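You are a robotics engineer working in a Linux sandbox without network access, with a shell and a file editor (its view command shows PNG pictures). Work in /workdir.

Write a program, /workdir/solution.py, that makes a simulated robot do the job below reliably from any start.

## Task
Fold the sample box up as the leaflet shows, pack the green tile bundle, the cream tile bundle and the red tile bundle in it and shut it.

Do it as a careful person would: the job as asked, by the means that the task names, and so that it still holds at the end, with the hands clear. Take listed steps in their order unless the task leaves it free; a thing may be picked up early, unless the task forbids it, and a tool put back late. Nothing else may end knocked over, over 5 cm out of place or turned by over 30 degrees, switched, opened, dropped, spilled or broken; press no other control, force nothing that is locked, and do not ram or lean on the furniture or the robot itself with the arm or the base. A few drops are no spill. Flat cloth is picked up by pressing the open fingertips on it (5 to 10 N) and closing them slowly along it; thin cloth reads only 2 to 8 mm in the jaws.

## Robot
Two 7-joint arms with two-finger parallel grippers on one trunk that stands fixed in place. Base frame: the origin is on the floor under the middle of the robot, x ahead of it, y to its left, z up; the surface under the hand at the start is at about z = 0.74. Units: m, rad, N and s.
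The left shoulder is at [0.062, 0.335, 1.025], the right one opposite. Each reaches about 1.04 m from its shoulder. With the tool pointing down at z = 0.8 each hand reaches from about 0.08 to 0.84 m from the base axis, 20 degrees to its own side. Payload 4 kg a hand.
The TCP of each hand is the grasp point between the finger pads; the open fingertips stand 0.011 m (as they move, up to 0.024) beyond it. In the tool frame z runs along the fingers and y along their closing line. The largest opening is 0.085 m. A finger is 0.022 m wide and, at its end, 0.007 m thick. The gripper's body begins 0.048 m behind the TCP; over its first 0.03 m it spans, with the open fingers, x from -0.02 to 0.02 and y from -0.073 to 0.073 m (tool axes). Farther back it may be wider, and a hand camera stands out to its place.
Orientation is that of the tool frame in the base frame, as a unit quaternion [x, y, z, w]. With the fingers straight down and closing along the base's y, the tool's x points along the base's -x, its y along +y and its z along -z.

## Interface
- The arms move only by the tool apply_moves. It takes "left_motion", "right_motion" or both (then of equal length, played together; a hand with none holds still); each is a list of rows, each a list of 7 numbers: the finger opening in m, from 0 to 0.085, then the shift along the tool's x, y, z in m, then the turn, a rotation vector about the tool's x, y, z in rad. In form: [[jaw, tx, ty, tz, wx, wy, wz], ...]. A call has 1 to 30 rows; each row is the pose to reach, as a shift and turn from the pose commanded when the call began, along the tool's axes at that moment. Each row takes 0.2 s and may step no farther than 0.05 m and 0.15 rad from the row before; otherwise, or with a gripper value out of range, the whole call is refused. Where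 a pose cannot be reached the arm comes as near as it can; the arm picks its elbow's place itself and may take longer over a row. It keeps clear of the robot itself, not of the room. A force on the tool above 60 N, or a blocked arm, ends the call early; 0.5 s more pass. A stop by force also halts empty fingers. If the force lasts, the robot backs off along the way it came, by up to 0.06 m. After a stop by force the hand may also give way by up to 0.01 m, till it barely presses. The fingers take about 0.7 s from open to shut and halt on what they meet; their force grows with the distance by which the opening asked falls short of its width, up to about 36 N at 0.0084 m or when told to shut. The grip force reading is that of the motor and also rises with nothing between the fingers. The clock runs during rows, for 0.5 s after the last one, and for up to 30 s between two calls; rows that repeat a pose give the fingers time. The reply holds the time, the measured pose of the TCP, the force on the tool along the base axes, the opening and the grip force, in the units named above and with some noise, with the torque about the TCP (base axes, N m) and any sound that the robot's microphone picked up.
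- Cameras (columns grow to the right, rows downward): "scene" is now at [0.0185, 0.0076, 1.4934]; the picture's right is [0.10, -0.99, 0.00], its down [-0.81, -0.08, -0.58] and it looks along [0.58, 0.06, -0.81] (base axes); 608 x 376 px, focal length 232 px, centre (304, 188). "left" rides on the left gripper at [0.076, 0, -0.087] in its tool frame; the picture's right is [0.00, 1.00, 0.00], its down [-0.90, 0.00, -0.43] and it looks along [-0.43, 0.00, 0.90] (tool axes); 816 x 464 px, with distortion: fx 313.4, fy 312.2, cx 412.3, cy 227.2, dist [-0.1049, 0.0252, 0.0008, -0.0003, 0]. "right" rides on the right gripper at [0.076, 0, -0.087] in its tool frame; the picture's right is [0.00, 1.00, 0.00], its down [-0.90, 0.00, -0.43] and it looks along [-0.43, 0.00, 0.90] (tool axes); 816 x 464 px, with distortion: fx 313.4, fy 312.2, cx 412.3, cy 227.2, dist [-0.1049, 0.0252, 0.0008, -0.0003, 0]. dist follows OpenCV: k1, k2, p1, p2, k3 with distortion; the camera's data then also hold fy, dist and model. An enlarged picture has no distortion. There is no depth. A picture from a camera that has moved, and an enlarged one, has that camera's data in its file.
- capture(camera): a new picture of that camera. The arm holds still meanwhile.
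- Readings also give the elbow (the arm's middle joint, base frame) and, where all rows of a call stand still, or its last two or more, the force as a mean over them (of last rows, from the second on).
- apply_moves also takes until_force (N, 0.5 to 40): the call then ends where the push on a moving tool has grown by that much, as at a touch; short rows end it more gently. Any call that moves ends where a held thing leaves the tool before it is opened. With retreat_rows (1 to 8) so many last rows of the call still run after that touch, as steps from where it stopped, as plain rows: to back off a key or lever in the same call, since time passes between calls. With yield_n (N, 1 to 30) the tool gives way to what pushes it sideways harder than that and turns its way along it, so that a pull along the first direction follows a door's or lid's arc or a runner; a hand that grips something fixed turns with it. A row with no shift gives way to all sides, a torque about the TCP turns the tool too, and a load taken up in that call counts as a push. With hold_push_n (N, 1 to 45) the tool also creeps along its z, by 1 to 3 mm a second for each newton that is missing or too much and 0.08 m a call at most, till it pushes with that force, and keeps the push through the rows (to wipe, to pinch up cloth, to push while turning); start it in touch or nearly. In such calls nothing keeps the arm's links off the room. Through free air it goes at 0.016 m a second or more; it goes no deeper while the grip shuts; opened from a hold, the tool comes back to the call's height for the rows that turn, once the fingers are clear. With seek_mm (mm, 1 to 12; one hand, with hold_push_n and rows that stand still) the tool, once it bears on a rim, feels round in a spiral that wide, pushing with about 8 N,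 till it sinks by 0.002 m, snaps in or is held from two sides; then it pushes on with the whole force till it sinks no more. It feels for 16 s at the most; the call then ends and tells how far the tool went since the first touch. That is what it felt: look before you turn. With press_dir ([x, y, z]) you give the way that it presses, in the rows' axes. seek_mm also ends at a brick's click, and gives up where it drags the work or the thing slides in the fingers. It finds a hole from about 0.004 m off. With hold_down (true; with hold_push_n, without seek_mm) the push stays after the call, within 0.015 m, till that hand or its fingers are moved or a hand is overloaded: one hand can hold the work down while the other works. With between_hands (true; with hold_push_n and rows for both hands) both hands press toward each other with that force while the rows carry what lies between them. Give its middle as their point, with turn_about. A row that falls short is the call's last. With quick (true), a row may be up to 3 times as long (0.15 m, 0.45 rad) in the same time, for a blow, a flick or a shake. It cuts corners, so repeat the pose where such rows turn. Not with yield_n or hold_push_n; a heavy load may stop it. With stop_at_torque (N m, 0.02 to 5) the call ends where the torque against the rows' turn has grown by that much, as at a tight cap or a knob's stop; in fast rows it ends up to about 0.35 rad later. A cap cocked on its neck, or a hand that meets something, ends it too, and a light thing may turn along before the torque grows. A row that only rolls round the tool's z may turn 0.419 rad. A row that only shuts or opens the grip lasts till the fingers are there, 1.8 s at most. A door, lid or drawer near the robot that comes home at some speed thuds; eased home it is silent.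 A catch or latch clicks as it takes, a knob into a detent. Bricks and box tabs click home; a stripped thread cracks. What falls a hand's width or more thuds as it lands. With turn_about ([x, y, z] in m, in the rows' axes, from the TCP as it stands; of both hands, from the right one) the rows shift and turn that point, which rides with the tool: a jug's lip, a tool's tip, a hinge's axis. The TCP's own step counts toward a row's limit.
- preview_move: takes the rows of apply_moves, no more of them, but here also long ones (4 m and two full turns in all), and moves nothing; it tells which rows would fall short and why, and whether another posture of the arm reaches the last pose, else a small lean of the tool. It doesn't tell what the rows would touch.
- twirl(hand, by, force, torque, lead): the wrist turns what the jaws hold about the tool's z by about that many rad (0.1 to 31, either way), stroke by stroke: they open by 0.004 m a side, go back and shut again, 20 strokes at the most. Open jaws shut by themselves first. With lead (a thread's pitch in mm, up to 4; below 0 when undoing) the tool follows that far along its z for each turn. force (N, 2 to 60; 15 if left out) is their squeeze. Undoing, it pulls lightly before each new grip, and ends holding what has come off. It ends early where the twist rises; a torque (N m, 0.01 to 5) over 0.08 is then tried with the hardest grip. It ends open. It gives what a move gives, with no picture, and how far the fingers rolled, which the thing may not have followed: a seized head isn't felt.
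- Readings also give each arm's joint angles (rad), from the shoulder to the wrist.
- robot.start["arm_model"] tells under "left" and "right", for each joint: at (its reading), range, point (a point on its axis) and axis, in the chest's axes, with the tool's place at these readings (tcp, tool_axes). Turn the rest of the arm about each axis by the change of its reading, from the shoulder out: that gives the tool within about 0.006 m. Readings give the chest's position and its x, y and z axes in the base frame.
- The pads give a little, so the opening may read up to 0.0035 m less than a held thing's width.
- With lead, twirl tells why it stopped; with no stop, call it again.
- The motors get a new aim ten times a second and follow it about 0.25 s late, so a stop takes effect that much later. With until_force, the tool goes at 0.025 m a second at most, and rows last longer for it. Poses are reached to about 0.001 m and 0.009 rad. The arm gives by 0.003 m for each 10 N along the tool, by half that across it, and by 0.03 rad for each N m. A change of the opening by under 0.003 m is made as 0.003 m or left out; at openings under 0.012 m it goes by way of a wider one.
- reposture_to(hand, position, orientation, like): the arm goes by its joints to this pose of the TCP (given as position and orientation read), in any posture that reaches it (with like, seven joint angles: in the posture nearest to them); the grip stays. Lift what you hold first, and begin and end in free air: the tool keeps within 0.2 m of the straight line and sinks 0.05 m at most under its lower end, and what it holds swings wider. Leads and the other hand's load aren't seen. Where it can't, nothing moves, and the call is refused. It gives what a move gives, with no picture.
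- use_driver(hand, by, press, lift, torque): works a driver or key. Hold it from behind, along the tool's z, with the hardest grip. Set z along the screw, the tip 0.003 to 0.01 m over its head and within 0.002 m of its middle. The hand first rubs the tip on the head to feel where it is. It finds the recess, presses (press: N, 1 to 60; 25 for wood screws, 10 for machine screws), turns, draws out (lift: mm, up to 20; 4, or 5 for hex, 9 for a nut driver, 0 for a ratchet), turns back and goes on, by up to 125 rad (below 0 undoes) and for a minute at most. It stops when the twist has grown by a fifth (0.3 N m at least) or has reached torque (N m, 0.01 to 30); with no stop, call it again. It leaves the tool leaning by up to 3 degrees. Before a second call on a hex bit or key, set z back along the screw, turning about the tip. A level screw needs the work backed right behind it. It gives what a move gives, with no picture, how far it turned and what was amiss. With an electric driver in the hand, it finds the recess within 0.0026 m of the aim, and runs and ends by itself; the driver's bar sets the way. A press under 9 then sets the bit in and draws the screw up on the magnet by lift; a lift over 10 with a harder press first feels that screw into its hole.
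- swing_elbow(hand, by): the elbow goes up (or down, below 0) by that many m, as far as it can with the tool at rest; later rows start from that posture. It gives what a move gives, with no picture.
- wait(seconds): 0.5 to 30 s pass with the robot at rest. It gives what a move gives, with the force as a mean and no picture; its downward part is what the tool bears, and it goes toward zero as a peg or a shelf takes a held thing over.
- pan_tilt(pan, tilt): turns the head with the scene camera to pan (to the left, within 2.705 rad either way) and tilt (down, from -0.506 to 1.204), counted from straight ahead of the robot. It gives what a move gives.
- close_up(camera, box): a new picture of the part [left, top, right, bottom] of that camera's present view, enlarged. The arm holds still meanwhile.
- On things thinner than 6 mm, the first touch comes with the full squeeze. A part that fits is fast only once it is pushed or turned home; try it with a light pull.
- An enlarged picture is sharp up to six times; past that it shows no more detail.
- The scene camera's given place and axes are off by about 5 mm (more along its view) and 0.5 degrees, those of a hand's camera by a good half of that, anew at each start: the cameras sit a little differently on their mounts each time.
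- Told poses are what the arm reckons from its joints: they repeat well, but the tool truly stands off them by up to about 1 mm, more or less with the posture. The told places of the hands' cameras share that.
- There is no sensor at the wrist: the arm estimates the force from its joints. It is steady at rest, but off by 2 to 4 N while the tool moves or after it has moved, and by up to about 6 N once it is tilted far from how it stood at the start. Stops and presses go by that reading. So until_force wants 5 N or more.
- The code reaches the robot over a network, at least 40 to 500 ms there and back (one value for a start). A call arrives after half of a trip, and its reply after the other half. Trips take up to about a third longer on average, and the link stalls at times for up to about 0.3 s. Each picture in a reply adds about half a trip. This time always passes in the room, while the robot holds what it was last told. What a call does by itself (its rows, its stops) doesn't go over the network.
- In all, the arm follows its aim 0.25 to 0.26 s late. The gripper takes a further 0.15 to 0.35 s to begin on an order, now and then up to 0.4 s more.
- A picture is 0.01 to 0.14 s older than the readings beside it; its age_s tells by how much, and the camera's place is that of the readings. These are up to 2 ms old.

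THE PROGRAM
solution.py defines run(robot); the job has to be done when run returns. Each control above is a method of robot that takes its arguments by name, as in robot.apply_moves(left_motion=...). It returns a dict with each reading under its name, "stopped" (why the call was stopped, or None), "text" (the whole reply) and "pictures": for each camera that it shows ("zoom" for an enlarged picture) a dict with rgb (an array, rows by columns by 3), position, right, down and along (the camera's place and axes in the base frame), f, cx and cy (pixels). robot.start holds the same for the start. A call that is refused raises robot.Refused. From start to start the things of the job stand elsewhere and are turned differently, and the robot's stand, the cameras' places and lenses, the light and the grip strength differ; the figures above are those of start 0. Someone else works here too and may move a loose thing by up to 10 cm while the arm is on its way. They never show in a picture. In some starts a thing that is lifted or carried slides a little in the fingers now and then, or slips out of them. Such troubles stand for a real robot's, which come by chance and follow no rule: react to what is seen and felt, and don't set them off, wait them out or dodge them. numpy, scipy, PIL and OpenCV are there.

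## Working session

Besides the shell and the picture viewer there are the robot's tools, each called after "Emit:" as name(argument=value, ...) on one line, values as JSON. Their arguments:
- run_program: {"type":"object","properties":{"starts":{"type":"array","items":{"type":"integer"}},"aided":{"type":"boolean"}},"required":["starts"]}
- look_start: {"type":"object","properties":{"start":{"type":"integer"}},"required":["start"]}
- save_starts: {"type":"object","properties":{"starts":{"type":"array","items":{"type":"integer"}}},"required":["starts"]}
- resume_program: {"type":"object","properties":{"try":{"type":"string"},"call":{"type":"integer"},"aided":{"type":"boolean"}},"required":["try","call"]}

Start 0 reads:
time_s: 0.0
left_position: [0.5213, 0.3481, 1.0103]
left_orientation: [0.0, 1.0, 0.0, 0.0]
left_force: [0.0, 0.0, 0.0]
left_moment: [0.0, 0.0, 0.0]
left_gripper_width: 0.0851
left_grip_force: 0.1
left_joint angles: [0.422, 0.443, 0.707, 1.497, -0.293, 1.307, -2.827]
left_elbow: [0.231, 0.261, 1.4029]
right_position: [0.5272, -0.1334, 0.9757]
right_orientation: [0.001, 1.0, -0.001, -0.001]
right_force: [0.0, 0.0, 0.0]
right_moment: [0.0, 0.0, 0.0]
right_gripper_width: 0.0851
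right_grip_force: 0.1
right_joint angles: [0.033, 0.609, -0.637, 1.367, 0.363, 1.285, 2.454]
right_elbow: [0.2981, -0.329, 1.372]
chest position: [-0.0, 0.0002, 1.0248]
chest axes: [[1.0, -0.0002, 0.0], [0.0002, 1.0, 0.0], [0.0, 0.0, 1.0]]
head pan, tilt: [0.101, 0.948]
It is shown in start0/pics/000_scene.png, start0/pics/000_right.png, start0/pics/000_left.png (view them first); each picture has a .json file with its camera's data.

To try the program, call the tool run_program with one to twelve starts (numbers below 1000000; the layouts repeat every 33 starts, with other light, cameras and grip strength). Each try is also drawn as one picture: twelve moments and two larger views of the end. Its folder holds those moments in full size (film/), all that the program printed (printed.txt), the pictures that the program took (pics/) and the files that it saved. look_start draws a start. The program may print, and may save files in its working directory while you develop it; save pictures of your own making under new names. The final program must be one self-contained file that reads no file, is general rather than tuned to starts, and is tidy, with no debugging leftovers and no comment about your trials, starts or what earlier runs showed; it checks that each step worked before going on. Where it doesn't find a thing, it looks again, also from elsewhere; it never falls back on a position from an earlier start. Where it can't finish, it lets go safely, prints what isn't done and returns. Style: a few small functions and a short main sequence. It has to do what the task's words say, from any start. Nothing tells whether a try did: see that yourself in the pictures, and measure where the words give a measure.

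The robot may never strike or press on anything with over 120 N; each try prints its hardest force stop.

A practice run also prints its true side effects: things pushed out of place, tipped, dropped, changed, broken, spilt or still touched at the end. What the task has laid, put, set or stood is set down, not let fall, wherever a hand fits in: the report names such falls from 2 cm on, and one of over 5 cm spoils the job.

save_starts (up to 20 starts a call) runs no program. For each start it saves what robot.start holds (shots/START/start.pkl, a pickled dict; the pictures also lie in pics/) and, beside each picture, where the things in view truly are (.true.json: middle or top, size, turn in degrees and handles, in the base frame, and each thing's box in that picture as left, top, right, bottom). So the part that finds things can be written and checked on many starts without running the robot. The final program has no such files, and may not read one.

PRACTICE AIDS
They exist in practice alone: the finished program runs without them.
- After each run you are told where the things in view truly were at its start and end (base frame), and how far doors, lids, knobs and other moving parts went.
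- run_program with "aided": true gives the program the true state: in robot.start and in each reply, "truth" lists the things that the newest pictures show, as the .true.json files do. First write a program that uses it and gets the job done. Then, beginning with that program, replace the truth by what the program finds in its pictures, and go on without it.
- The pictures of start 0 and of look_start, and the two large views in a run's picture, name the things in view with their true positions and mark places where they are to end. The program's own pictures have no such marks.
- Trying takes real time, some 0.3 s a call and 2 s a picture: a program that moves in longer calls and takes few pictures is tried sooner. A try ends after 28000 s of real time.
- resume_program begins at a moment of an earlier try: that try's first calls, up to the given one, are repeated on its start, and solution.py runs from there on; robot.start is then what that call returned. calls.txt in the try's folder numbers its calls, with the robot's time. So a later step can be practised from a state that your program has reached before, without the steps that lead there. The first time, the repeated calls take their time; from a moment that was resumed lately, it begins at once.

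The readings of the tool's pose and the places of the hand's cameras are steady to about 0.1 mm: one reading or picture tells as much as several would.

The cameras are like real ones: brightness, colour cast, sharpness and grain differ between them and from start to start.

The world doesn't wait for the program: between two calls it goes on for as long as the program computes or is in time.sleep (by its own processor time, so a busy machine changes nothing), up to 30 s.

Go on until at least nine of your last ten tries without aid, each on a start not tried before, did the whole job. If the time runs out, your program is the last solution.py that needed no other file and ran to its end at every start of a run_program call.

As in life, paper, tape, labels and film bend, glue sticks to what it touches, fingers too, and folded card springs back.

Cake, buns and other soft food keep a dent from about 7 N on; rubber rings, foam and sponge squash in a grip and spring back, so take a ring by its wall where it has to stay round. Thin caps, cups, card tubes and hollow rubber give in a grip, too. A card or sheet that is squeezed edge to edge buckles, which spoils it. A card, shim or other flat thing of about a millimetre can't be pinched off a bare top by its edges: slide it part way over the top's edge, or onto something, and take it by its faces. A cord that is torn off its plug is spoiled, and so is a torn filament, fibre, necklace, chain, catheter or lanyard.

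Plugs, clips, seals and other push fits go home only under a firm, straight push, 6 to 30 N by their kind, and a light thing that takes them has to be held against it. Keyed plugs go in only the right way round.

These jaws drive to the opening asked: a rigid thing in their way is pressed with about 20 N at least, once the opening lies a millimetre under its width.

```bash
cd /workdir; ls -laR . | head -50; cat start0/pics/*.json; nproc; free -g; python3 -V; pip list 2>/dev/null
```

```text
.:
total 16
drwxr-xr-x  4 agent agent 4096 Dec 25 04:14 .
drwxr-xr-x 22 root  root  4096 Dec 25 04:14 ..
drwxr-xr-x  2 agent agent 4096 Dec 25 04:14 pics
drwxr-xr-x  3 agent agent 4096 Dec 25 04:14 start0

./pics:
total 8
drwxr-xr-x 2 agent agent 4096 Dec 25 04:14 .
drwxr-xr-x 4 agent agent 4096 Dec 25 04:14 ..

./start0:
total 12
drwxr-xr-x 3 agent agent 4096 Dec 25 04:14 .
drwxr-xr-x 4 agent agent 4096 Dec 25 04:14 ..
drwxr-xr-x 2 agent agent 4096 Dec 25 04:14 pics

./start0/pics:
total 1300
drwxr-xr-x 2 agent agent   4096 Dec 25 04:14 .
drwxr-xr-x 3 agent agent   4096 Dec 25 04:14 ..
-rw-r--r-- 1 agent agent    276 Jan  1  1970 000_left.json
-rw-r--r-- 1 agent agent 479418 Jan  1  1970 000_left.png
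-rw-r--r-- 1 agent agent    275 Jan  1  1970 000_right.json
-rw-r--r-- 1 agent agent 467847 Jan  1  1970 000_right.png
-rw-r--r-- 1 agent agent    198 Jan  1  1970 000_scene.json
-rw-r--r-- 1 agent agent 356168 Jan  1  1970 000_scene.png
{"position": [0.4441, 0.3478, 1.0976], "right": [0.0009, 1.0, -0.0003], "down": [0.9029, -0.0006, 0.4298], "along": [0.4298, -0.0006, -0.9029], "f": 313.4, "cx": 412.3, "cy": 227.2, "fy": 312.2, "dist": [-0.1049, 0.0252, 0.0008, -0.0003, 0], "model": "radial", "age_s": 0.081}{"position": [0.4512, -0.1327, 1.0623], "right": [0.0026, 1.0, -0.001], "down": [0.9034, -0.0019, 0.4288], "along": [0.4288, -0.002, -0.9034], "f": 313.4, "cx": 412.3, "cy": 227.2, "fy": 312.2, "dist": [-0.1049, 0.0252, 0.0008, -0.0003, 0], "model": "radial", "age_s": 0.074}{"position": [0.0185, 0.0076, 1.4934], "right": [0.1011, -0.9949, 0.0], "down": [-0.8084, -0.0821, -0.5829], "along": [0.5799, 0.0589, -0.8125], "f": 231.6, "cx": 304.0, "cy": 188.0, "age_s": 0.072}2
               total        used        free      shared  buff/cache   available
Mem:               3           0           3           0           0           3
Swap:              0           0           0
Python 3.13.15
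```

View /workdir/start0/pics/000_scene.png

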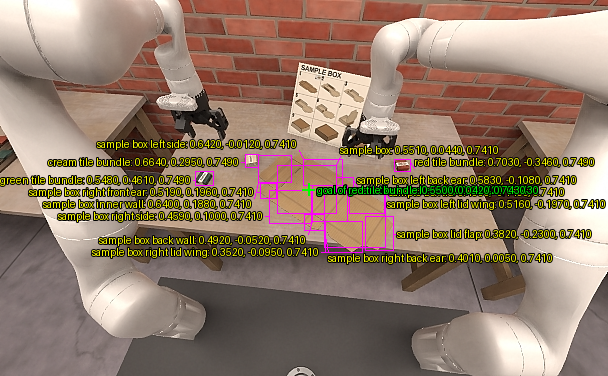

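View /workdir/start0/pics/000_right.png

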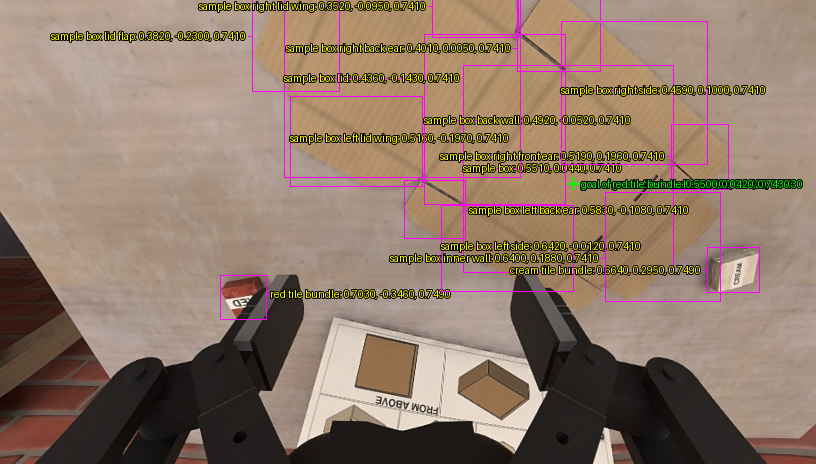

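View /workdir/start0/pics/000_left.png

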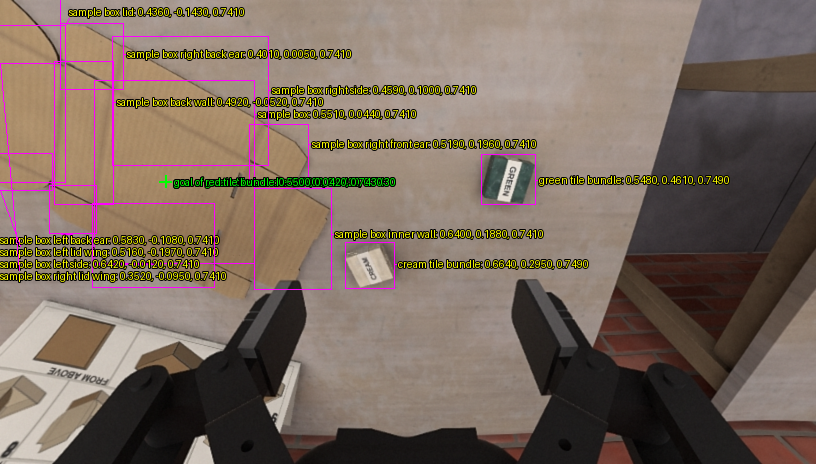

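Emit:
save_starts(starts=[0,1,2,3,4,5,6,7,8,9,10,11,12,13,14,15,16,17,18,19])

```text
shots/0: start.pkl, pics/000_scene.true.json, pics/000_right.true.json, pics/000_left.true.json
shots/1: start.pkl, pics/000_scene.true.json, pics/000_right.true.json, pics/000_left.true.json
shots/2: start.pkl, pics/000_scene.true.json, pics/000_right.true.json, pics/000_left.true.json
shots/3: start.pkl, pics/000_scene.true.json, pics/000_right.true.json, pics/000_left.true.json
shots/4: start.pkl, pics/000_scene.true.json, pics/000_right.true.json, pics/000_left.true.json
shots/5: start.pkl, pics/000_scene.true.json, pics/000_right.true.json, pics/000_left.true.json
shots/6: start.pkl, pics/000_scene.true.json, pics/000_right.true.json, pics/000_left.true.json
shots/7: start.pkl, pics/000_scene.true.json, pics/000_right.true.json, pics/000_left.true.json
shots/8: start.pkl, pics/000_scene.true.json, pics/000_right.true.json, pics/000_left.true.json
shots/9: start.pkl, pics/000_scene.true.json, pics/000_right.true.json, pics/000_left.true.json
shots/10: start.pkl, pics/000_scene.true.json, pics/000_right.true.json, pics/000_left.true.json
shots/11: start.pkl, pics/000_scene.true.json, pics/000_right.true.json, pics/000_left.true.json
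shots/12: start.pkl, pics/000_scene.true.json, pics/000_right.true.json, pics/000_left.true.json
shots/13: start.pkl, pics/000_scene.true.json, pics/000_right.true.json, pics/000_left.true.json
shots/14: start.pkl, pics/000_scene.true.json, pics/000_right.true.json, pics/000_left.true.json
shots/15: start.pkl, pics/000_scene.true.json, pics/000_right.true.json, pics/000_left.true.json
shots/16: start.pkl, pics/000_scene.true.json, pics/000_right.true.json, pics/000_left.true.json
shots/17: start.pkl, pics/000_scene.true.json, pics/000_right.true.json, pics/000_left.true.json
shots/18: start.pkl, pics/000_scene.true.json, pics/000_right.true.json, pics/000_left.true.json
shots/19: start.pkl, pics/000_scene.true.json, pics/000_right.true.json, pics/000_left.true.json
```

```bash
cd /workdir; cat > solution.py <<'EOF'
import numpy as np
from PIL import Image
def run(robot):
    print(robot.start.keys())
    print(robot.start["text"])
    print(robot.start.get("truth"))
    print(robot.start["arm_model"])
    r = robot.close_up(camera="scene", box=[280,55,380,155])
    print(r["text"])
    r = robot.close_up(camera="scene", box=[240,140,410,260])
EOF
python3 -c "import numpy, scipy, cv2, PIL; print(numpy.__version__, scipy.__version__, cv2.__version__, PIL.__version__)"; python3 -c "import matplotlib" ; python3 -c "import mujoco"
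```

```text
2.3.5 1.16.1 4.12.0 12.3.0Traceback (most recent call last):
  File "<string>", line 1, in <module>
    import matplotlib
ModuleNotFoundError: No module named 'matplotlib'
```

Emit:
run_program(starts=[0], aided=true)

```text
start 0: the program ran to its end; ended at 0 s after 2 calls; force stops 0; side effects: none; picture: runs/002_start0/film.png
truly, at the start (base frame, m): sample box middle [0.551, 0.044, 0.741], turned 148.0 degrees; green tile bundle middle [0.548, 0.461, 0.749], turned -99.0 degrees; sample box inside top [0.55, 0.042, 0.743], turned 148.0 degrees; cream tile bundle middle [0.664, 0.295, 0.749], turned 109.0 degrees; red tile bundle middle [0.703, -0.346, 0.749], turned -168.0 degrees; sample box left back ear middle [0.583, -0.108, 0.741], turned to 0.0 degrees (shut 90.0, open 0.0); sample box left lid wing middle [0.516, -0.197, 0.741], turned to 0.0 degrees (shut 90.0, open 0.0); sample box back wall middle [0.492, -0.052, 0.741], turned to -0.0 degrees (shut 90.0, open 0.0); sample box lid middle [0.436, -0.143, 0.741], turned to 0.0 degrees (shut 90.0, open 0.0); sample box left side middle [0.642, -0.012, 0.741], turned to -0.0 degrees (shut 90.0, open 0.0); sample box lid flap middle [0.382, -0.23, 0.741], turned to 0.0 degrees (shut 90.0, open 0.0); sample box right lid wing middle [0.352, -0.095, 0.741], turned to 0.0 degrees (shut 90.0, open 0.0); sample box right back ear middle [0.401, 0.005, 0.741], turned to 0.0 degrees (shut 90.0, open 0.0); sample box right front ear middle [0.519, 0.196, 0.741], turned to -0.0 degrees (shut 90.0, open 0.0); sample box inner wall middle [0.64, 0.188, 0.741], turned to 0.0 degrees (shut 90.0, open 0.0); sample box right side middle [0.459, 0.1, 0.741], turned to -0.0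 degrees (shut 90.0, open 0.0)
truly, at the end (base frame, m): sample box middle [0.551, 0.044, 0.741], turned 148.0 degrees; green tile bundle middle [0.548, 0.461, 0.749], turned -99.0 degrees; sample box inside top [0.55, 0.042, 0.743], turned 148.0 degrees; cream tile bundle middle [0.664, 0.295, 0.749], turned 109.0 degrees; red tile bundle middle [0.703, -0.346, 0.749], turned -168.0 degrees; sample box left back ear middle [0.583, -0.108, 0.741], turned to 0.0 degrees (shut 90.0, open 0.0); sample box left lid wing middle [0.516, -0.197, 0.741], turned to 0.0 degrees (shut 90.0, open 0.0); sample box back wall middle [0.492, -0.052, 0.741], turned to -0.0 degrees (shut 90.0, open 0.0); sample box lid middle [0.436, -0.143, 0.741], turned to 0.0 degrees (shut 90.0, open 0.0); sample box left side middle [0.642, -0.012, 0.741], turned to -0.0 degrees (shut 90.0, open 0.0); sample box lid flap middle [0.382, -0.23, 0.741], turned to 0.0 degrees (shut 90.0, open 0.0); sample box right lid wing middle [0.352, -0.095, 0.741], turned to 0.0 degrees (shut 90.0, open 0.0); sample box right back ear middle [0.401, 0.005, 0.741], turned to 0.0 degrees (shut 90.0, open 0.0); sample box right front ear middle [0.519, 0.196, 0.741], turned to -0.0 degrees (shut 90.0, open 0.0); sample box inner wall middle [0.64, 0.188, 0.741], turned to 0.0 degrees (shut 90.0, open 0.0); sample box right side middle [0.459, 0.1, 0.741], turned to -0.0 degrees (shut 90.0, open 0.0)
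truly, parts that move: sample box left back ear turns from 90 (shut) to 0 (open) degrees: 0 at the start, 0 to 0 on the way, 0 at the end; sample box left lid wing turns from 90 (shut) to 0 (open) degrees: 0 at the start, 0 to 0 on the way, 0 at the end; sample box back wall turns from 90 (shut) to 0 (open) degrees: -0 at the start, -0 to -0 on the way, -0 at the end; sample box lid turns from 90 (shut) to 0 (open) degrees: 0 at the start, 0 to 0 on the way, 0 at the end; sample box left side turns from 90 (shut) to 0 (open) degrees: -0 at the start, -0 to -0 on the way, -0 at the end; sample box lid flap turns from 90 (shut) to 0 (open) degrees: 0 at the start, 0 to 0 on the way, 0 at the end; sample box right lid wing turns from 90 (shut) to 0 (open) degrees: 0 at the start, 0 to 0 on the way, 0 at the end; sample box right back ear turns from 90 (shut) to 0 (open) degrees: 0 at the start, 0 to 0 on the way, 0 at the end
0.0]}, {'name': 'sample box right back ear', 'centre': [0.401, 0.005, 0.741], 'handles': [[0.393, -0.016, 0.741]], 'moves': 'turns', 'axis': [-0.85, 0.52, 0.0], 'pivot': [0.415, 0.029, 0.741], 'now': 0.0, 'shut_open': [90.0, 0.0]}, {'name': 'sample box right front ear', 'centre': [0.519, 0.196, 0.741], 'handles': [[0.534, 0.213, 0.741]], 'moves': 'turns', 'axis': [0.85, -0.52, 0.0], 'pivot': [0.503, 0.171, 0.741], 'now': -0.0, 'shut_open': [90.0, 0.0]}, {'name': 'sample box inner wall', 'centre': [0.64, 0.188, 0.741], 'handles': [[0.649, 0.203, 0.741]], 'moves': 'turns', 'axis': [0.85, -0.52, 0.0], 'pivot': [0.626, 0.167, 0.741], 'now': 0.0, 'shut_open': [90.0, 0.0]}, {'name': 'sample box right side', 'centre': [0.459, 0.1, 0.741], 'moves': 'turns', 'axis': [0.52, 0.85, 0.0], 'pivot': [0.481, 0.086, 0.741], 'now': -0.0, 'shut_open': [90.0, 0.0]}]
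{'left': {'at': [0.42185, 0.44314, 0.70738, 1.49819, -0.29339, 1.30812, -2.82778], 'range': [[-3.05433, 3.05433], [-2.19911, 2.19911], [-3.05433, 3.05433], [0.03491, 2.53073], [-3.05433, 3.05433], [-2.04204, 2.04204], [-3.05433, 3.05433]], 'point': [[0.06, 0.33, -0.1284], [0.0622, 0.3349, 0.0], [0.1471, 0.3038, 0.1901], [0.2308, 0.2609, 0.3784], [0.4237, 0.3171, 0.3225], [0.5211, 0.3485, 0.295], [0.5212, 0.3482, 0.1276]], 'axis': [[0.0, 0.0, -1.0], [0.4095, 0.9123, 0.0], [0.3911, -0.1756, 0.9034], [-0.2244, 0.9338, 0.2786], [0.9186, 0.2981, -0.2594], [-0.3089, 0.9511, -0.0007], [0.0005, -0.0006, -1.0]], 'slides': [False, False, False, False, False, False, False], 'tcp': [0.5213, 0.3482, -0.0145], 'tool_axes': [[-1.0, -0.0001, -0.0005], [-0.0001, 1.0, -0.0006], [0.0005, -0.0006, -1.0]]}, 'right': {'at': [0.03299, 0.60877, -0.6367, 1.36572, 0.3625, 1.28491, 2.45446], 'range': [[-3.05433, 3.05433], [-2.19911, 2.19911], [-3.05433, 3.05433], [0.03491, 2.53073], [-3.05433, 3.05433], [-2.04204, 2.04204], [-3.05433, 3.05433]], 'point': [[0.06, -0.33, -0.1284], [0.0602, -0.3354, 0.0], [0.1806, -0.3378, 0.1726], [0.2976, -0.3288, 0.3473], [0.4491, -0.1973, 0.2905], [0.5277, -0.1328, 0.2605], [0.5274, -0.1328, 0.093]], 'axis': [[0.0, 0.0, 1.0], [-0.033, 0.9995, 0.0], [-0.5716, -0.0189, -0.8203], [-0.514, 0.7875, 0.3401], [-0.7426, -0.607, 0.2832], [-0.6329, 0.7742, -0.0001], [0.0009, 0.0009, 1.0]], 'slides': [False, False, False, False, False, False, False], 'tcp': [0.5273, -0.133, -0.049], 'tool_axes': [[-1.0, 0.0018, 0.0009], [0.0018, 1.0, -0.0009], [-0.0009, -0.0009, -1.0]]}}
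3.76 times; it has an f, cx and cy of its own
```

View /workdir/runs/002_start0/pics/001_zoom.png

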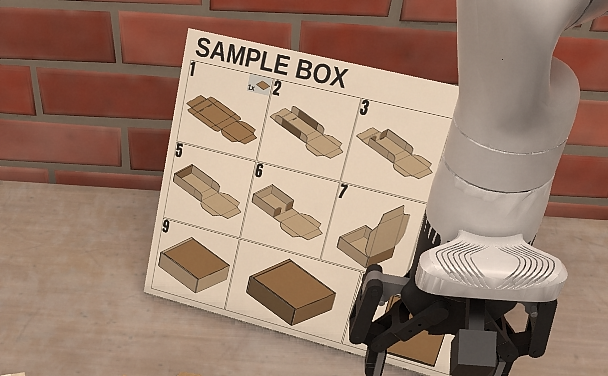

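View /workdir/runs/002_start0/pics/002_zoom.png

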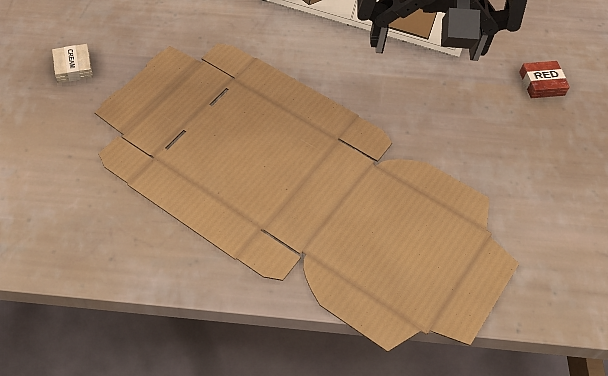

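View /workdir/runs/002_start0/film.png

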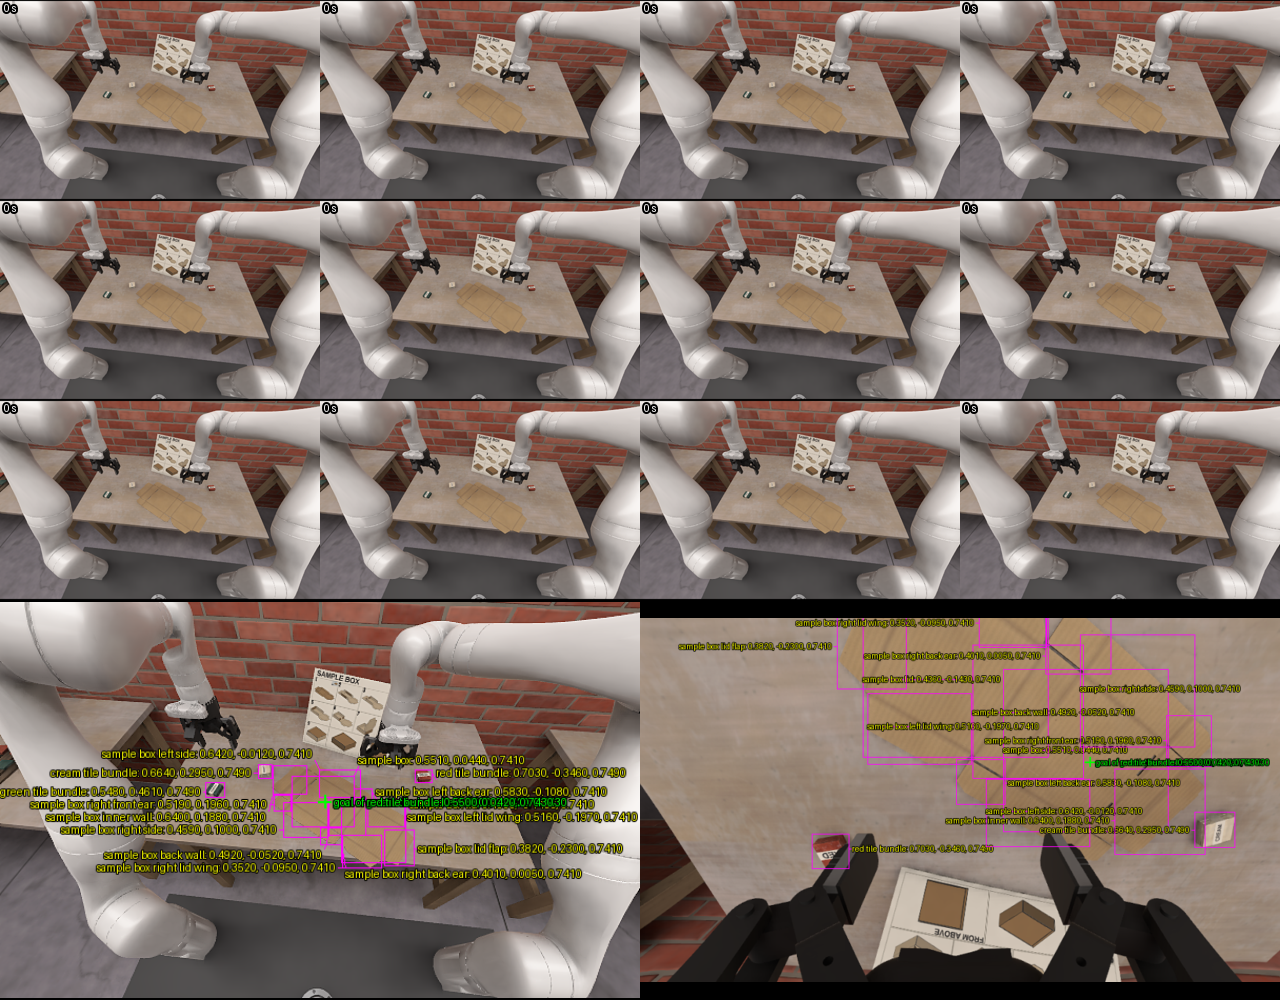

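```bash
cd /workdir; cat > solution.py <<'EOF'
import numpy as np
from PIL import Image
def run(robot):
    rows=[[0.085,0,-0.03*i,-0.01*i,0,0,0] for i in range(1,11)]
    r = robot.apply_moves(right_motion=rows)
    print(r["text"])
    r = robot.close_up(camera="scene", box=[280,58,390,152])
    for (x,y) in [(285,70),(315,72),(345,76),(283,90),(312,95),(342,100),(283,112),(330,120)]:
        r = robot.close_up(camera="scene", box=[x,y,x+45,y+30])
        print(r["text"])
EOF
cat > /tmp/sheet.py <<'EOF'
import pickle,glob,json
import numpy as np
from PIL import Image, ImageDraw
ims=[]
for s in range(20):
    d=pickle.load(open(f'/workdir/shots/{s}/start.pkl','rb'))
    im=Image.fromarray(d['pictures']['scene']['rgb']).crop((104,20,504,320))
    ImageDraw.Draw(im).text((5,5),str(s),fill=(255,255,0))
    ims.append(im)
    t=json.load(open(f'/workdir/shots/{s}/pics/000_scene.true.json'))
    if s==0: print(type(t)); print(t if not isinstance(t,list) else t[:3])
    if isinstance(t,dict): t=t.get('things',t)
    print(s, d['left_position'], d['right_position'], d['chest position'], d['head pan, tilt'])
    for o in t:
        if o['name'] in('sample box',) or 'bundle' in o['name']:
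            print('   ',o['name'],o.get('centre'),o.get('size'),o.get('yaw'))
W=Image.new('RGB',(1600,1500))
for i,im in enumerate(ims): W.paste(im,((i%4)*400,(i//4)*300))
W.save('/tmp/sheet.png')
EOF
python3 /tmp/sheet.py
```

```text
<class 'dict'>
{'time_s': 0.0, 'things': [{'name': 'sample box', 'centre': [0.551, 0.044, 0.741], 'size': [0.163, 0.173, 0.003], 'yaw': 148.0, 'tilt': 0, 'foot_top_z': [0.74, 0.743], 'box': [277, 165, 336, 213]}, {'name': 'green tile bundle', 'centre': [0.548, 0.461, 0.749], 'size': [0.048, 0.048, 0.018], 'yaw': -99.0, 'tilt': 0, 'foot_top_z': [0.74, 0.758], 'box': [195, 171, 213, 185]}, {'name': 'sample box inside', 'top': [0.55, 0.042, 0.743], 'size': [0.136, 0.136], 'yaw': 148.0}, {'name': 'cream tile bundle', 'centre': [0.664, 0.295, 0.749], 'size': [0.048, 0.048, 0.018], 'yaw': 109.0, 'tilt': 0, 'foot_top_z': [0.74, 0.758], 'box': [245, 154, 258, 167]}, {'name': 'red tile bundle', 'centre': [0.703, -0.346, 0.749], 'size': [0.048, 0.048, 0.018], 'yaw': -168.0, 'tilt': 0, 'foot_top_z': [0.74, 0.758], 'box': [394, 159, 410, 171]}, {'name': 'sample box left back ear', 'centre': [0.583, -0.108, 0.741], 'handles': [[0.563, -0.121, 0.741]], 'moves': 'turns', 'axis': [-0.85, 0.52, 0.0], 'pivot': [0.599, -0.084, 0.741], 'now': 0.0, 'shut_open': [90.0, 0.0], 'box': [336, 177, 353, 192]}, {'name': 'sample box left lid wing', 'centre': [0.516, -0.197, 0.741], 'handles': [[0.523, -0.215, 0.741]], 'moves': 'turns', 'axis': [-0.52, -0.85, 0.0], 'pivot': [0.501, -0.183, 0.741], 'now': 0.0, 'shut_open': [90.0, 0.0], 'box': [349, 191, 384, 213]}, {'name': 'sample box back wall', 'centre': [0.492, -0.052, 0.741], 'moves': 'turns', 'axis': [-0.85, 0.52, 0.0], 'pivot': [0.505, -0.03, 0.741], 'now': -0.0, 'shut_open': [90.0, 0.0], 'box': [312, 185, 347, 221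]}, {'name': 'sample box lid', 'centre': [0.436, -0.143, 0.741], 'moves': 'turns', 'axis': [-0.85, 0.52, 0.0], 'pivot': [0.479, -0.073, 0.741], 'now': 0.0, 'shut_open': [90.0, 0.0], 'box': [324, 192, 385, 247]}, {'name': 'sample box left side', 'centre': [0.642, -0.012, 0.741], 'moves': 'turns', 'axis': [-0.52, -0.85, 0.0], 'pivot': [0.62, 0.001, 0.741], 'now': -0.0, 'shut_open': [90.0, 0.0], 'box': [303, 159, 342, 185]}, {'name': 'sample box lid flap', 'centre': [0.382, -0.23, 0.741], 'handles': [[0.375, -0.242, 0.741]], 'moves': 'turns', 'axis': [-0.85, 0.52, 0.0], 'pivot': [0.393, -0.212, 0.741], 'now': 0.0, 'shut_open': [90.0, 0.0], 'box': [365, 216, 393, 250]}, {'name': 'sample box right lid wing', 'centre': [0.352, -0.095, 0.741], 'handles': [[0.332, -0.097, 0.741]], 'moves': 'turns', 'axis': [0.52, 0.85, 0.0], 'pivot': [0.37, -0.103, 0.741], 'now': 0.0, 'shut_open': [90.0, 0.0], 'box': [325, 221, 362, 252]}, {'name': 'sample box right back ear', 'centre': [0.401, 0.005, 0.741], 'handles': [[0.393, -0.016, 0.741]], 'moves': 'turns', 'axis': [-0.85, 0.52, 0.0], 'pivot': [0.415, 0.029, 0.741], 'now': 0.0, 'shut_open': [90.0, 0.0], 'box': [304, 214, 324, 230]}, {'name': 'sample box right front ear', 'centre': [0.519, 0.196, 0.741], 'handles': [[0.534, 0.213, 0.741]], 'moves': 'turns', 'axis': [0.85, -0.52, 0.0], 'pivot': [0.503, 0.171, 0.741], 'now': -0.0, 'shut_open': [90.0, 0.0], 'box': [260, 183, 276, 198]}, {'name': 'sample box inner wall', 'centre': [0.64, 0.188, 0.741], 'handles': [[0.649, 0.203, 0.741]], 'moves': 'turns', 'axis': [0.85, -0.52, 0.0], 'pivot': [0.626, 0.167, 0.741], 'now': 0.0, 'shut_open': [90.0, 0.0], 'box': [258, 155, 291, 182]}, {'name': 'sample box right side', 'centre': [0.459, 0.1, 0.741], 'moves': 'turns', 'axis': [0.52, 0.85, 0.0], 'pivot':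 [0.481, 0.086, 0.741], 'now': -0.0, 'shut_open': [90.0, 0.0], 'box': [269, 190, 311, 223]}]}
0 [0.5213, 0.3481, 1.0103] [0.5272, -0.1334, 0.9757] [-0.0, 0.0002, 1.0248] [0.101, 0.948]
    sample box [0.551, 0.044, 0.741] [0.163, 0.173, 0.003] 148.0
    green tile bundle [0.548, 0.461, 0.749] [0.048, 0.048, 0.018] -99.0
    cream tile bundle [0.664, 0.295, 0.749] [0.048, 0.048, 0.018] 109.0
    red tile bundle [0.703, -0.346, 0.749] [0.048, 0.048, 0.018] -168.0
1 [0.5507, 0.3002, 0.9881] [0.4984, -0.2175, 1.0618] [0.0002, 0.0001, 1.0248] [-0.003, 0.897]
    sample box [0.614, -0.002, 0.741] [0.163, 0.173, 0.003] 153.0
    green tile bundle [0.511, 0.194, 0.749] [0.048, 0.048, 0.018] -178.0
    cream tile bundle [0.583, 0.326, 0.749] [0.048, 0.048, 0.018] -127.0
    red tile bundle [0.772, -0.51, 0.749] [0.048, 0.048, 0.018] 148.0
2 [0.4773, 0.2602, 1.0633] [0.5095, -0.1884, 1.0224] [0.0, 0.0001, 1.0249] [-0.033, 0.864]
    sample box [0.612, 0.021, 0.741] [0.163, 0.173, 0.003] 45.0
    green tile bundle [0.724, 0.412, 0.749] [0.048, 0.048, 0.018] -120.0
    cream tile bundle [0.886, 0.205, 0.749] [0.048, 0.048, 0.018] -5.0
    red tile bundle [0.734, -0.358, 0.749] [0.048, 0.048, 0.018] -16.0
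3 [0.4632, 0.2843, 1.023] [0.526, -0.1359, 1.0277] [-0.0, 0.0001, 1.0248] [-0.03, 0.885]
    sample box [0.668, 0.13, 0.741] [0.163, 0.173, 0.003] 157.0
    green tile bundle [0.704, 0.44, 0.749] [0.048, 0.048, 0.018] -3.0
    cream tile bundle [0.838, 0.299, 0.749] [0.048, 0.048, 0.018] 130.0
    red tile bundle [0.552, -0.32, 0.749] [0.048, 0.048, 0.018] -48.0
4 [0.4425, 0.3164, 1.0713] [0.5338, -0.0996, 0.9802] [-0.0001, 0.0, 1.0247] [0.148, 0.918]
    sample box [0.542, 0.135, 0.741] [0.163, 0.173, 0.003] 170.0
    green tile bundle [0.569, 0.418, 0.749] [0.048, 0.048, 0.018] 132.0
    cream tile bundle [0.633, 0.523, 0.749] [0.048, 0.048, 0.018] 109.0
    red tile bundle [0.621, -0.32, 0.749] [0.048, 0.048, 0.018] -107.0
5 [0.5256, 0.3436, 1.0478] [0.5247, -0.1418, 1.0307] [-0.0001, 0.0001, 1.0248] [0.18, 0.845]
    sample box [0.659, -0.008, 0.741] [0.163, 0.173, 0.003] 3.0
    green tile bundle [0.6, 0.468, 0.749] [0.048, 0.048, 0.018] -20.0
    cream tile bundle [0.745, 0.443, 0.749] [0.048, 0.048, 0.018] -166.0
    red tile bundle [0.773, -0.304, 0.749] [0.048, 0.048, 0.018] -90.0
6 [0.4651, 0.2821, 1.0204] [0.452, -0.086, 1.0684] [0.0, -0.0001, 1.0247] [-0.026, 0.901]
    sample box [0.6, 0.118, 0.741] [0.163, 0.173, 0.003] -167.0
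    green tile bundle [0.602, 0.345, 0.749] [0.048, 0.048, 0.018] -165.0
    cream tile bundle [0.812, 0.347, 0.749] [0.048, 0.048, 0.018] 64.0
    red tile bundle [0.645, -0.297, 0.749] [0.048, 0.048, 0.018] 133.0
7 [0.4846, 0.397, 1.0574] [0.5293, -0.1247, 1.0307] [0.0, -0.0001, 1.0248] [0.211, 0.89]
    sample box [0.57, 0.118, 0.741] [0.163, 0.173, 0.003] 177.0
    green tile bundle [0.436, 0.445, 0.749] [0.048, 0.048, 0.018] -169.0
    cream tile bundle [0.699, 0.339, 0.749] [0.048, 0.048, 0.018] 15.0
    red tile bundle [0.713, -0.296, 0.749] [0.048, 0.048, 0.018] 161.0
8 [0.4794, 0.4139, 1.0218] [0.3761, -0.0271, 1.0411] [0.0, -0.0, 1.0246] [0.148, 0.86]
    sample box [0.601, 0.153, 0.741] [0.163, 0.173, 0.003] 172.0
    green tile bundle [0.595, 0.399, 0.749] [0.048, 0.048, 0.018] 60.0
    cream tile bundle [0.787, 0.341, 0.749] [0.048, 0.048, 0.018] 2.0
    red tile bundle [0.587, -0.241, 0.749] [0.048, 0.048, 0.018] -177.0
9 [0.5558, 0.5076, 1.0008] [0.5333, -0.1016, 0.9813] [0.0002, 0.0003, 1.0246] [0.068, 0.86]
    sample box [0.615, 0.164, 0.741] [0.163, 0.173, 0.003] 150.0
    green tile bundle [0.575, 0.473, 0.749] [0.048, 0.048, 0.018] -165.0
    cream tile bundle [0.818, 0.434, 0.749] [0.048, 0.048, 0.018] 18.0
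    red tile bundle [0.68, -0.299, 0.749] [0.048, 0.048, 0.018] -90.0
10 [0.5593, 0.3956, 0.9954] [0.4586, -0.0364, 0.9735] [0.0001, -0.0, 1.0247] [0.023, 0.859]
    sample box [0.615, 0.172, 0.741] [0.163, 0.173, 0.003] 161.0
    green tile bundle [0.621, 0.427, 0.749] [0.048, 0.048, 0.018] -96.0
    cream tile bundle [0.865, 0.385, 0.749] [0.048, 0.048, 0.018] -114.0
    red tile bundle [0.624, -0.317, 0.749] [0.048, 0.048, 0.018] 103.0
11 [0.5141, 0.3585, 1.027] [0.4535, -0.0723, 1.0615] [-0.0001, -0.0, 1.0248] [-0.005, 0.925]
    sample box [0.601, 0.094, 0.741] [0.163, 0.173, 0.003] 148.0
    green tile bundle [0.533, 0.421, 0.749] [0.048, 0.048, 0.018] 76.0
    cream tile bundle [0.628, 0.457, 0.749] [0.048, 0.048, 0.018] 1.0
    red tile bundle [0.512, -0.313, 0.749] [0.048, 0.048, 0.018] -17.0
12 [0.514, 0.1759, 1.0446] [0.4904, -0.2334, 0.9913] [0.0001, 0.0, 1.0248] [-0.119, 0.899]
    sample box [0.619, 0.043, 0.741] [0.163, 0.173, 0.003] 166.0
    green tile bundle [0.478, 0.22, 0.749] [0.048, 0.048, 0.018] 88.0
    cream tile bundle [0.836, 0.133, 0.749] [0.048, 0.048, 0.018] 24.0
    red tile bundle [0.546, -0.407, 0.749] [0.048, 0.048, 0.018] -147.0
13 [0.518, 0.3548, 1.0201] [0.4559, -0.0594, 0.9892] [0.0001, 0.0, 1.0249] [0.084, 0.89]
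    sample box [0.645, 0.161, 0.741] [0.163, 0.173, 0.003] 144.0
    green tile bundle [0.623, 0.442, 0.749] [0.048, 0.048, 0.018] 153.0
    cream tile bundle [0.772, 0.403, 0.749] [0.048, 0.048, 0.018] 24.0
    red tile bundle [0.54, -0.28, 0.749] [0.048, 0.048, 0.018] 57.0
14 [0.4745, 0.2647, 1.0412] [0.4418, -0.1281, 1.0613] [-0.0001, -0.0002, 1.0248] [-0.066, 0.955]
    sample box [0.573, -0.029, 0.741] [0.163, 0.173, 0.003] -28.0
    green tile bundle [0.454, 0.295, 0.749] [0.048, 0.048, 0.018] 160.0
    cream tile bundle [0.651, 0.347, 0.749] [0.048, 0.048, 0.018] -151.0
    red tile bundle [0.467, -0.336, 0.749] [0.048, 0.048, 0.018] 108.0
15 [0.5286, 0.1259, 0.9794] [0.495, -0.2248, 1.0236] [-0.0001, 0.0001, 1.0247] [-0.202, 0.941]
    sample box [0.543, -0.088, 0.741] [0.163, 0.173, 0.003] 150.0
    green tile bundle [0.507, 0.207, 0.749] [0.048, 0.048, 0.018] -96.0
    cream tile bundle [0.588, 0.288, 0.749] [0.048, 0.048, 0.018] -66.0
    red tile bundle [0.598, -0.533, 0.749] [0.048, 0.048, 0.018] 40.0
16 [0.4308, 0.1602, 1.0672] [0.48, -0.2538, 1.0465] [0.0001, -0.0001, 1.0248] [-0.311, 1.018]
    sample box [0.541, -0.052, 0.741] [0.163, 0.173, 0.003] 148.0
    green tile bundle [0.442, 0.212, 0.749] [0.048, 0.048, 0.018] 180.0
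    cream tile bundle [0.772, 0.146, 0.749] [0.048, 0.048, 0.018] -135.0
    red tile bundle [0.592, -0.457, 0.749] [0.048, 0.048, 0.018] 126.0
17 [0.4351, 0.3258, 1.0813] [0.4503, -0.0907, 1.0284] [0.0001, 0.0001, 1.0249] [-0.133, 0.983]
    sample box [0.54, 0.127, 0.741] [0.163, 0.173, 0.003] -173.0
    green tile bundle [0.548, 0.365, 0.749] [0.048, 0.048, 0.018] -149.0
    cream tile bundle [0.645, 0.355, 0.749] [0.048, 0.048, 0.018] 58.0
    red tile bundle [0.424, -0.441, 0.749] [0.048, 0.048, 0.018] -126.0
18 [0.4862, 0.2418, 1.026] [0.4514, -0.0869, 1.0283] [-0.0, -0.0001, 1.0248] [-0.098, 0.881]
    sample box [0.645, 0.087, 0.741] [0.163, 0.173, 0.003] -179.0
    green tile bundle [0.828, 0.253, 0.749] [0.048, 0.048, 0.018] -120.0
    cream tile bundle [0.798, 0.365, 0.749] [0.048, 0.048, 0.018] -137.0
    red tile bundle [0.693, -0.38, 0.749] [0.048, 0.048, 0.018] -117.0
19 [0.5103, 0.1872, 0.9834] [0.508, -0.1924, 0.9835] [0.0001, 0.0, 1.025] [-0.22, 1.014]
    sample box [0.52, -0.004, 0.741] [0.163, 0.173, 0.003] 169.0
    green tile bundle [0.467, 0.259, 0.749] [0.048, 0.048, 0.018] -129.0
    cream tile bundle [0.558, 0.342, 0.749] [0.048, 0.048, 0.018] 95.0
    red tile bundle [0.404, -0.498, 0.749] [0.048, 0.048, 0.018] 159.0
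```

Emit:
run_program(starts=[0])

```text
start 0: the program ran to its end; ended at 4 s after 10 calls; force stops 0; side effects: none; picture: runs/003_start0/film.png
truly, at the start (base frame, m): sample box middle [0.551, 0.044, 0.741], turned 148.0 degrees; green tile bundle middle [0.548, 0.461, 0.749], turned -99.0 degrees; sample box inside top [0.55, 0.042, 0.743], turned 148.0 degrees; cream tile bundle middle [0.664, 0.295, 0.749], turned 109.0 degrees; red tile bundle middle [0.703, -0.346, 0.749], turned -168.0 degrees; sample box left back ear middle [0.583, -0.108, 0.741], turned to 0.0 degrees (shut 90.0, open 0.0); sample box left lid wing middle [0.516, -0.197, 0.741], turned to 0.0 degrees (shut 90.0, open 0.0); sample box back wall middle [0.492, -0.052, 0.741], turned to -0.0 degrees (shut 90.0, open 0.0); sample box lid middle [0.436, -0.143, 0.741], turned to 0.0 degrees (shut 90.0, open 0.0); sample box left side middle [0.642, -0.012, 0.741], turned to -0.0 degrees (shut 90.0, open 0.0); sample box lid flap middle [0.382, -0.23, 0.741], turned to 0.0 degrees (shut 90.0, open 0.0); sample box right lid wing middle [0.352, -0.095, 0.741], turned to 0.0 degrees (shut 90.0, open 0.0); sample box right back ear middle [0.401, 0.005, 0.741], turned to 0.0 degrees (shut 90.0, open 0.0); sample box right front ear middle [0.519, 0.196, 0.741], turned to -0.0 degrees (shut 90.0, open 0.0); sample box inner wall middle [0.64, 0.188, 0.741], turned to 0.0 degrees (shut 90.0, open 0.0); sample box right side middle [0.459, 0.1, 0.741], turned to -0.0 degrees (shut 90.0, open 0.0)
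truly, at the end (base frame, m): sample box middle [0.551, 0.044, 0.741], turned 148.0 degrees; green tile bundle middle [0.548, 0.461, 0.749], turned -99.0 degrees; sample box inside top [0.55, 0.042, 0.743], turned 148.0 degrees; cream tile bundle middle [0.664, 0.295, 0.749], turned 109.0 degrees; red tile bundle middle [0.703, -0.346, 0.749], turned -168.0 degrees; sample box right front ear middle [0.519, 0.196, 0.741], turned to -0.0 degrees (shut 90.0, open 0.0); sample box inner wall middle [0.64, 0.188, 0.741], turned to 0.0 degrees (shut 90.0, open 0.0); sample box wall top middle [0.625, 0.164, 0.741], turned to -0.0 degrees (shut 90.0, open 0.0); sample box front wall middle [0.61, 0.139, 0.741], turned to -0.0 degrees (shut 90.0, open 0.0); sample box right side middle [0.459, 0.1, 0.741], turned to -0.0 degrees (shut 90.0, open 0.0); sample box left lid wing middle [0.516, -0.197, 0.741], turned to 0.0 degrees (shut 90.0, open 0.0); sample box lid flap middle [0.382, -0.23, 0.741], turned to 0.0 degrees (shut 90.0, open 0.0); sample box left front ear middle [0.701, 0.083, 0.741], turned to -0.0 degrees (shut 90.0, open 0.0)
truly, parts that move: sample box left back ear turns from 90 (shut) to 0 (open) degrees: 0 at the start, 0 to 0 on the way, 0 at the end; sample box left lid wing turns from 90 (shut) to 0 (open) degrees: 0 at the start, 0 to 0 on the way, 0 at the end; sample box back wall turns from 90 (shut) to 0 (open) degrees: -0 at the start, -0 to -0 on the way, -0 at the end; sample box lid turns from 90 (shut) to 0 (open) degrees: 0 at the start, 0 to 0 on the way, 0 at the end; sample box left side turns from 90 (shut) to 0 (open) degrees: -0 at the start, -0 to -0 on the way, -0 at the end; sample box lid flap turns from 90 (shut) to 0 (open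) degrees: 0 at the start, 0 to 0 on the way, 0 at the end; sample box right lid wing turns from 90 (shut) to 0 (open) degrees: 0 at the start, 0 to 0 on the way, 0 at the end; sample box right back ear turns from 90 (shut) to 0 (open) degrees: 0 at the start, 0 to 0 on the way, 0 at the end
time_s: 3.3
left_position: [0.5212, 0.3483, 1.0102]
left_orientation: [0.0, 1.0, 0.0, 0.0]
left_force: [-0.1, 0.1, -0.7]
left_moment: [0.0, -0.04, 0.07]
left_gripper_width: 0.0851
left_grip_force: 0.0
left_joint angles: [0.421, 0.443, 0.707, 1.499, -0.293, 1.307, -2.827]
left_elbow: [0.231, 0.261, 1.4029]
right_position: [0.5275, -0.4326, 1.0755]
right_orientation: [0.001, 1.0, 0.0, -0.001]
right_force: [-0.2, -1.3, 1.0]
right_moment: [0.06, 0.15, 0.17]
right_gripper_width: 0.0851
right_grip_force: 0.1
right_joint angles: [-0.677, 0.52, -0.817, 1.23, 0.37, 1.541, 3.058]
right_elbow: [0.2151, -0.4639, 1.3919]
right joints allow a turn about the tool's z of: [6.283, -0.524]
chest position: [-0.0, 0.0002, 1.0248]
chest axes: [[1.0, 0.0, 0.0], [0.0, 1.0, 0.0], [0.0, 0.0, 1.0]]
head pan, tilt: [0.101, 0.948]
12.53 times; it has an f, cx and cy of its own
12.53 times; it has an f, cx and cy of its own
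12.53 times; it has an f, cx and cy of its own
12.53 times; it has an f, cx and cy of its own
12.53 times; it has an f, cx and cy of its own
12.53 times; it has an f, cx and cy of its own
12.53 times; it has an f, cx and cy of its own
12.53 times; it has an f, cx and cy of its own
```

```bash
cd /workdir/runs/003_start0/pics; ls; python3 -c "
from PIL import Image
im=Image.open('002_zoom.png'); print(im.size); im.resize((im.width*2,im.height*2),Image.LANCZOS).save('/tmp/a.png')
"
```

```text
000_left.json
000_left.png
000_right.json
000_right.png
000_scene.json
000_scene.png
002_zoom.json
002_zoom.png
003_zoom.json
003_zoom.png
004_zoom.json
004_zoom.png
005_zoom.json
005_zoom.png
006_zoom.json
006_zoom.png
007_zoom.json
007_zoom.png
008_zoom.json
008_zoom.png
009_zoom.json
009_zoom.png
010_zoom.json
010_zoom.png
(608, 376)
```

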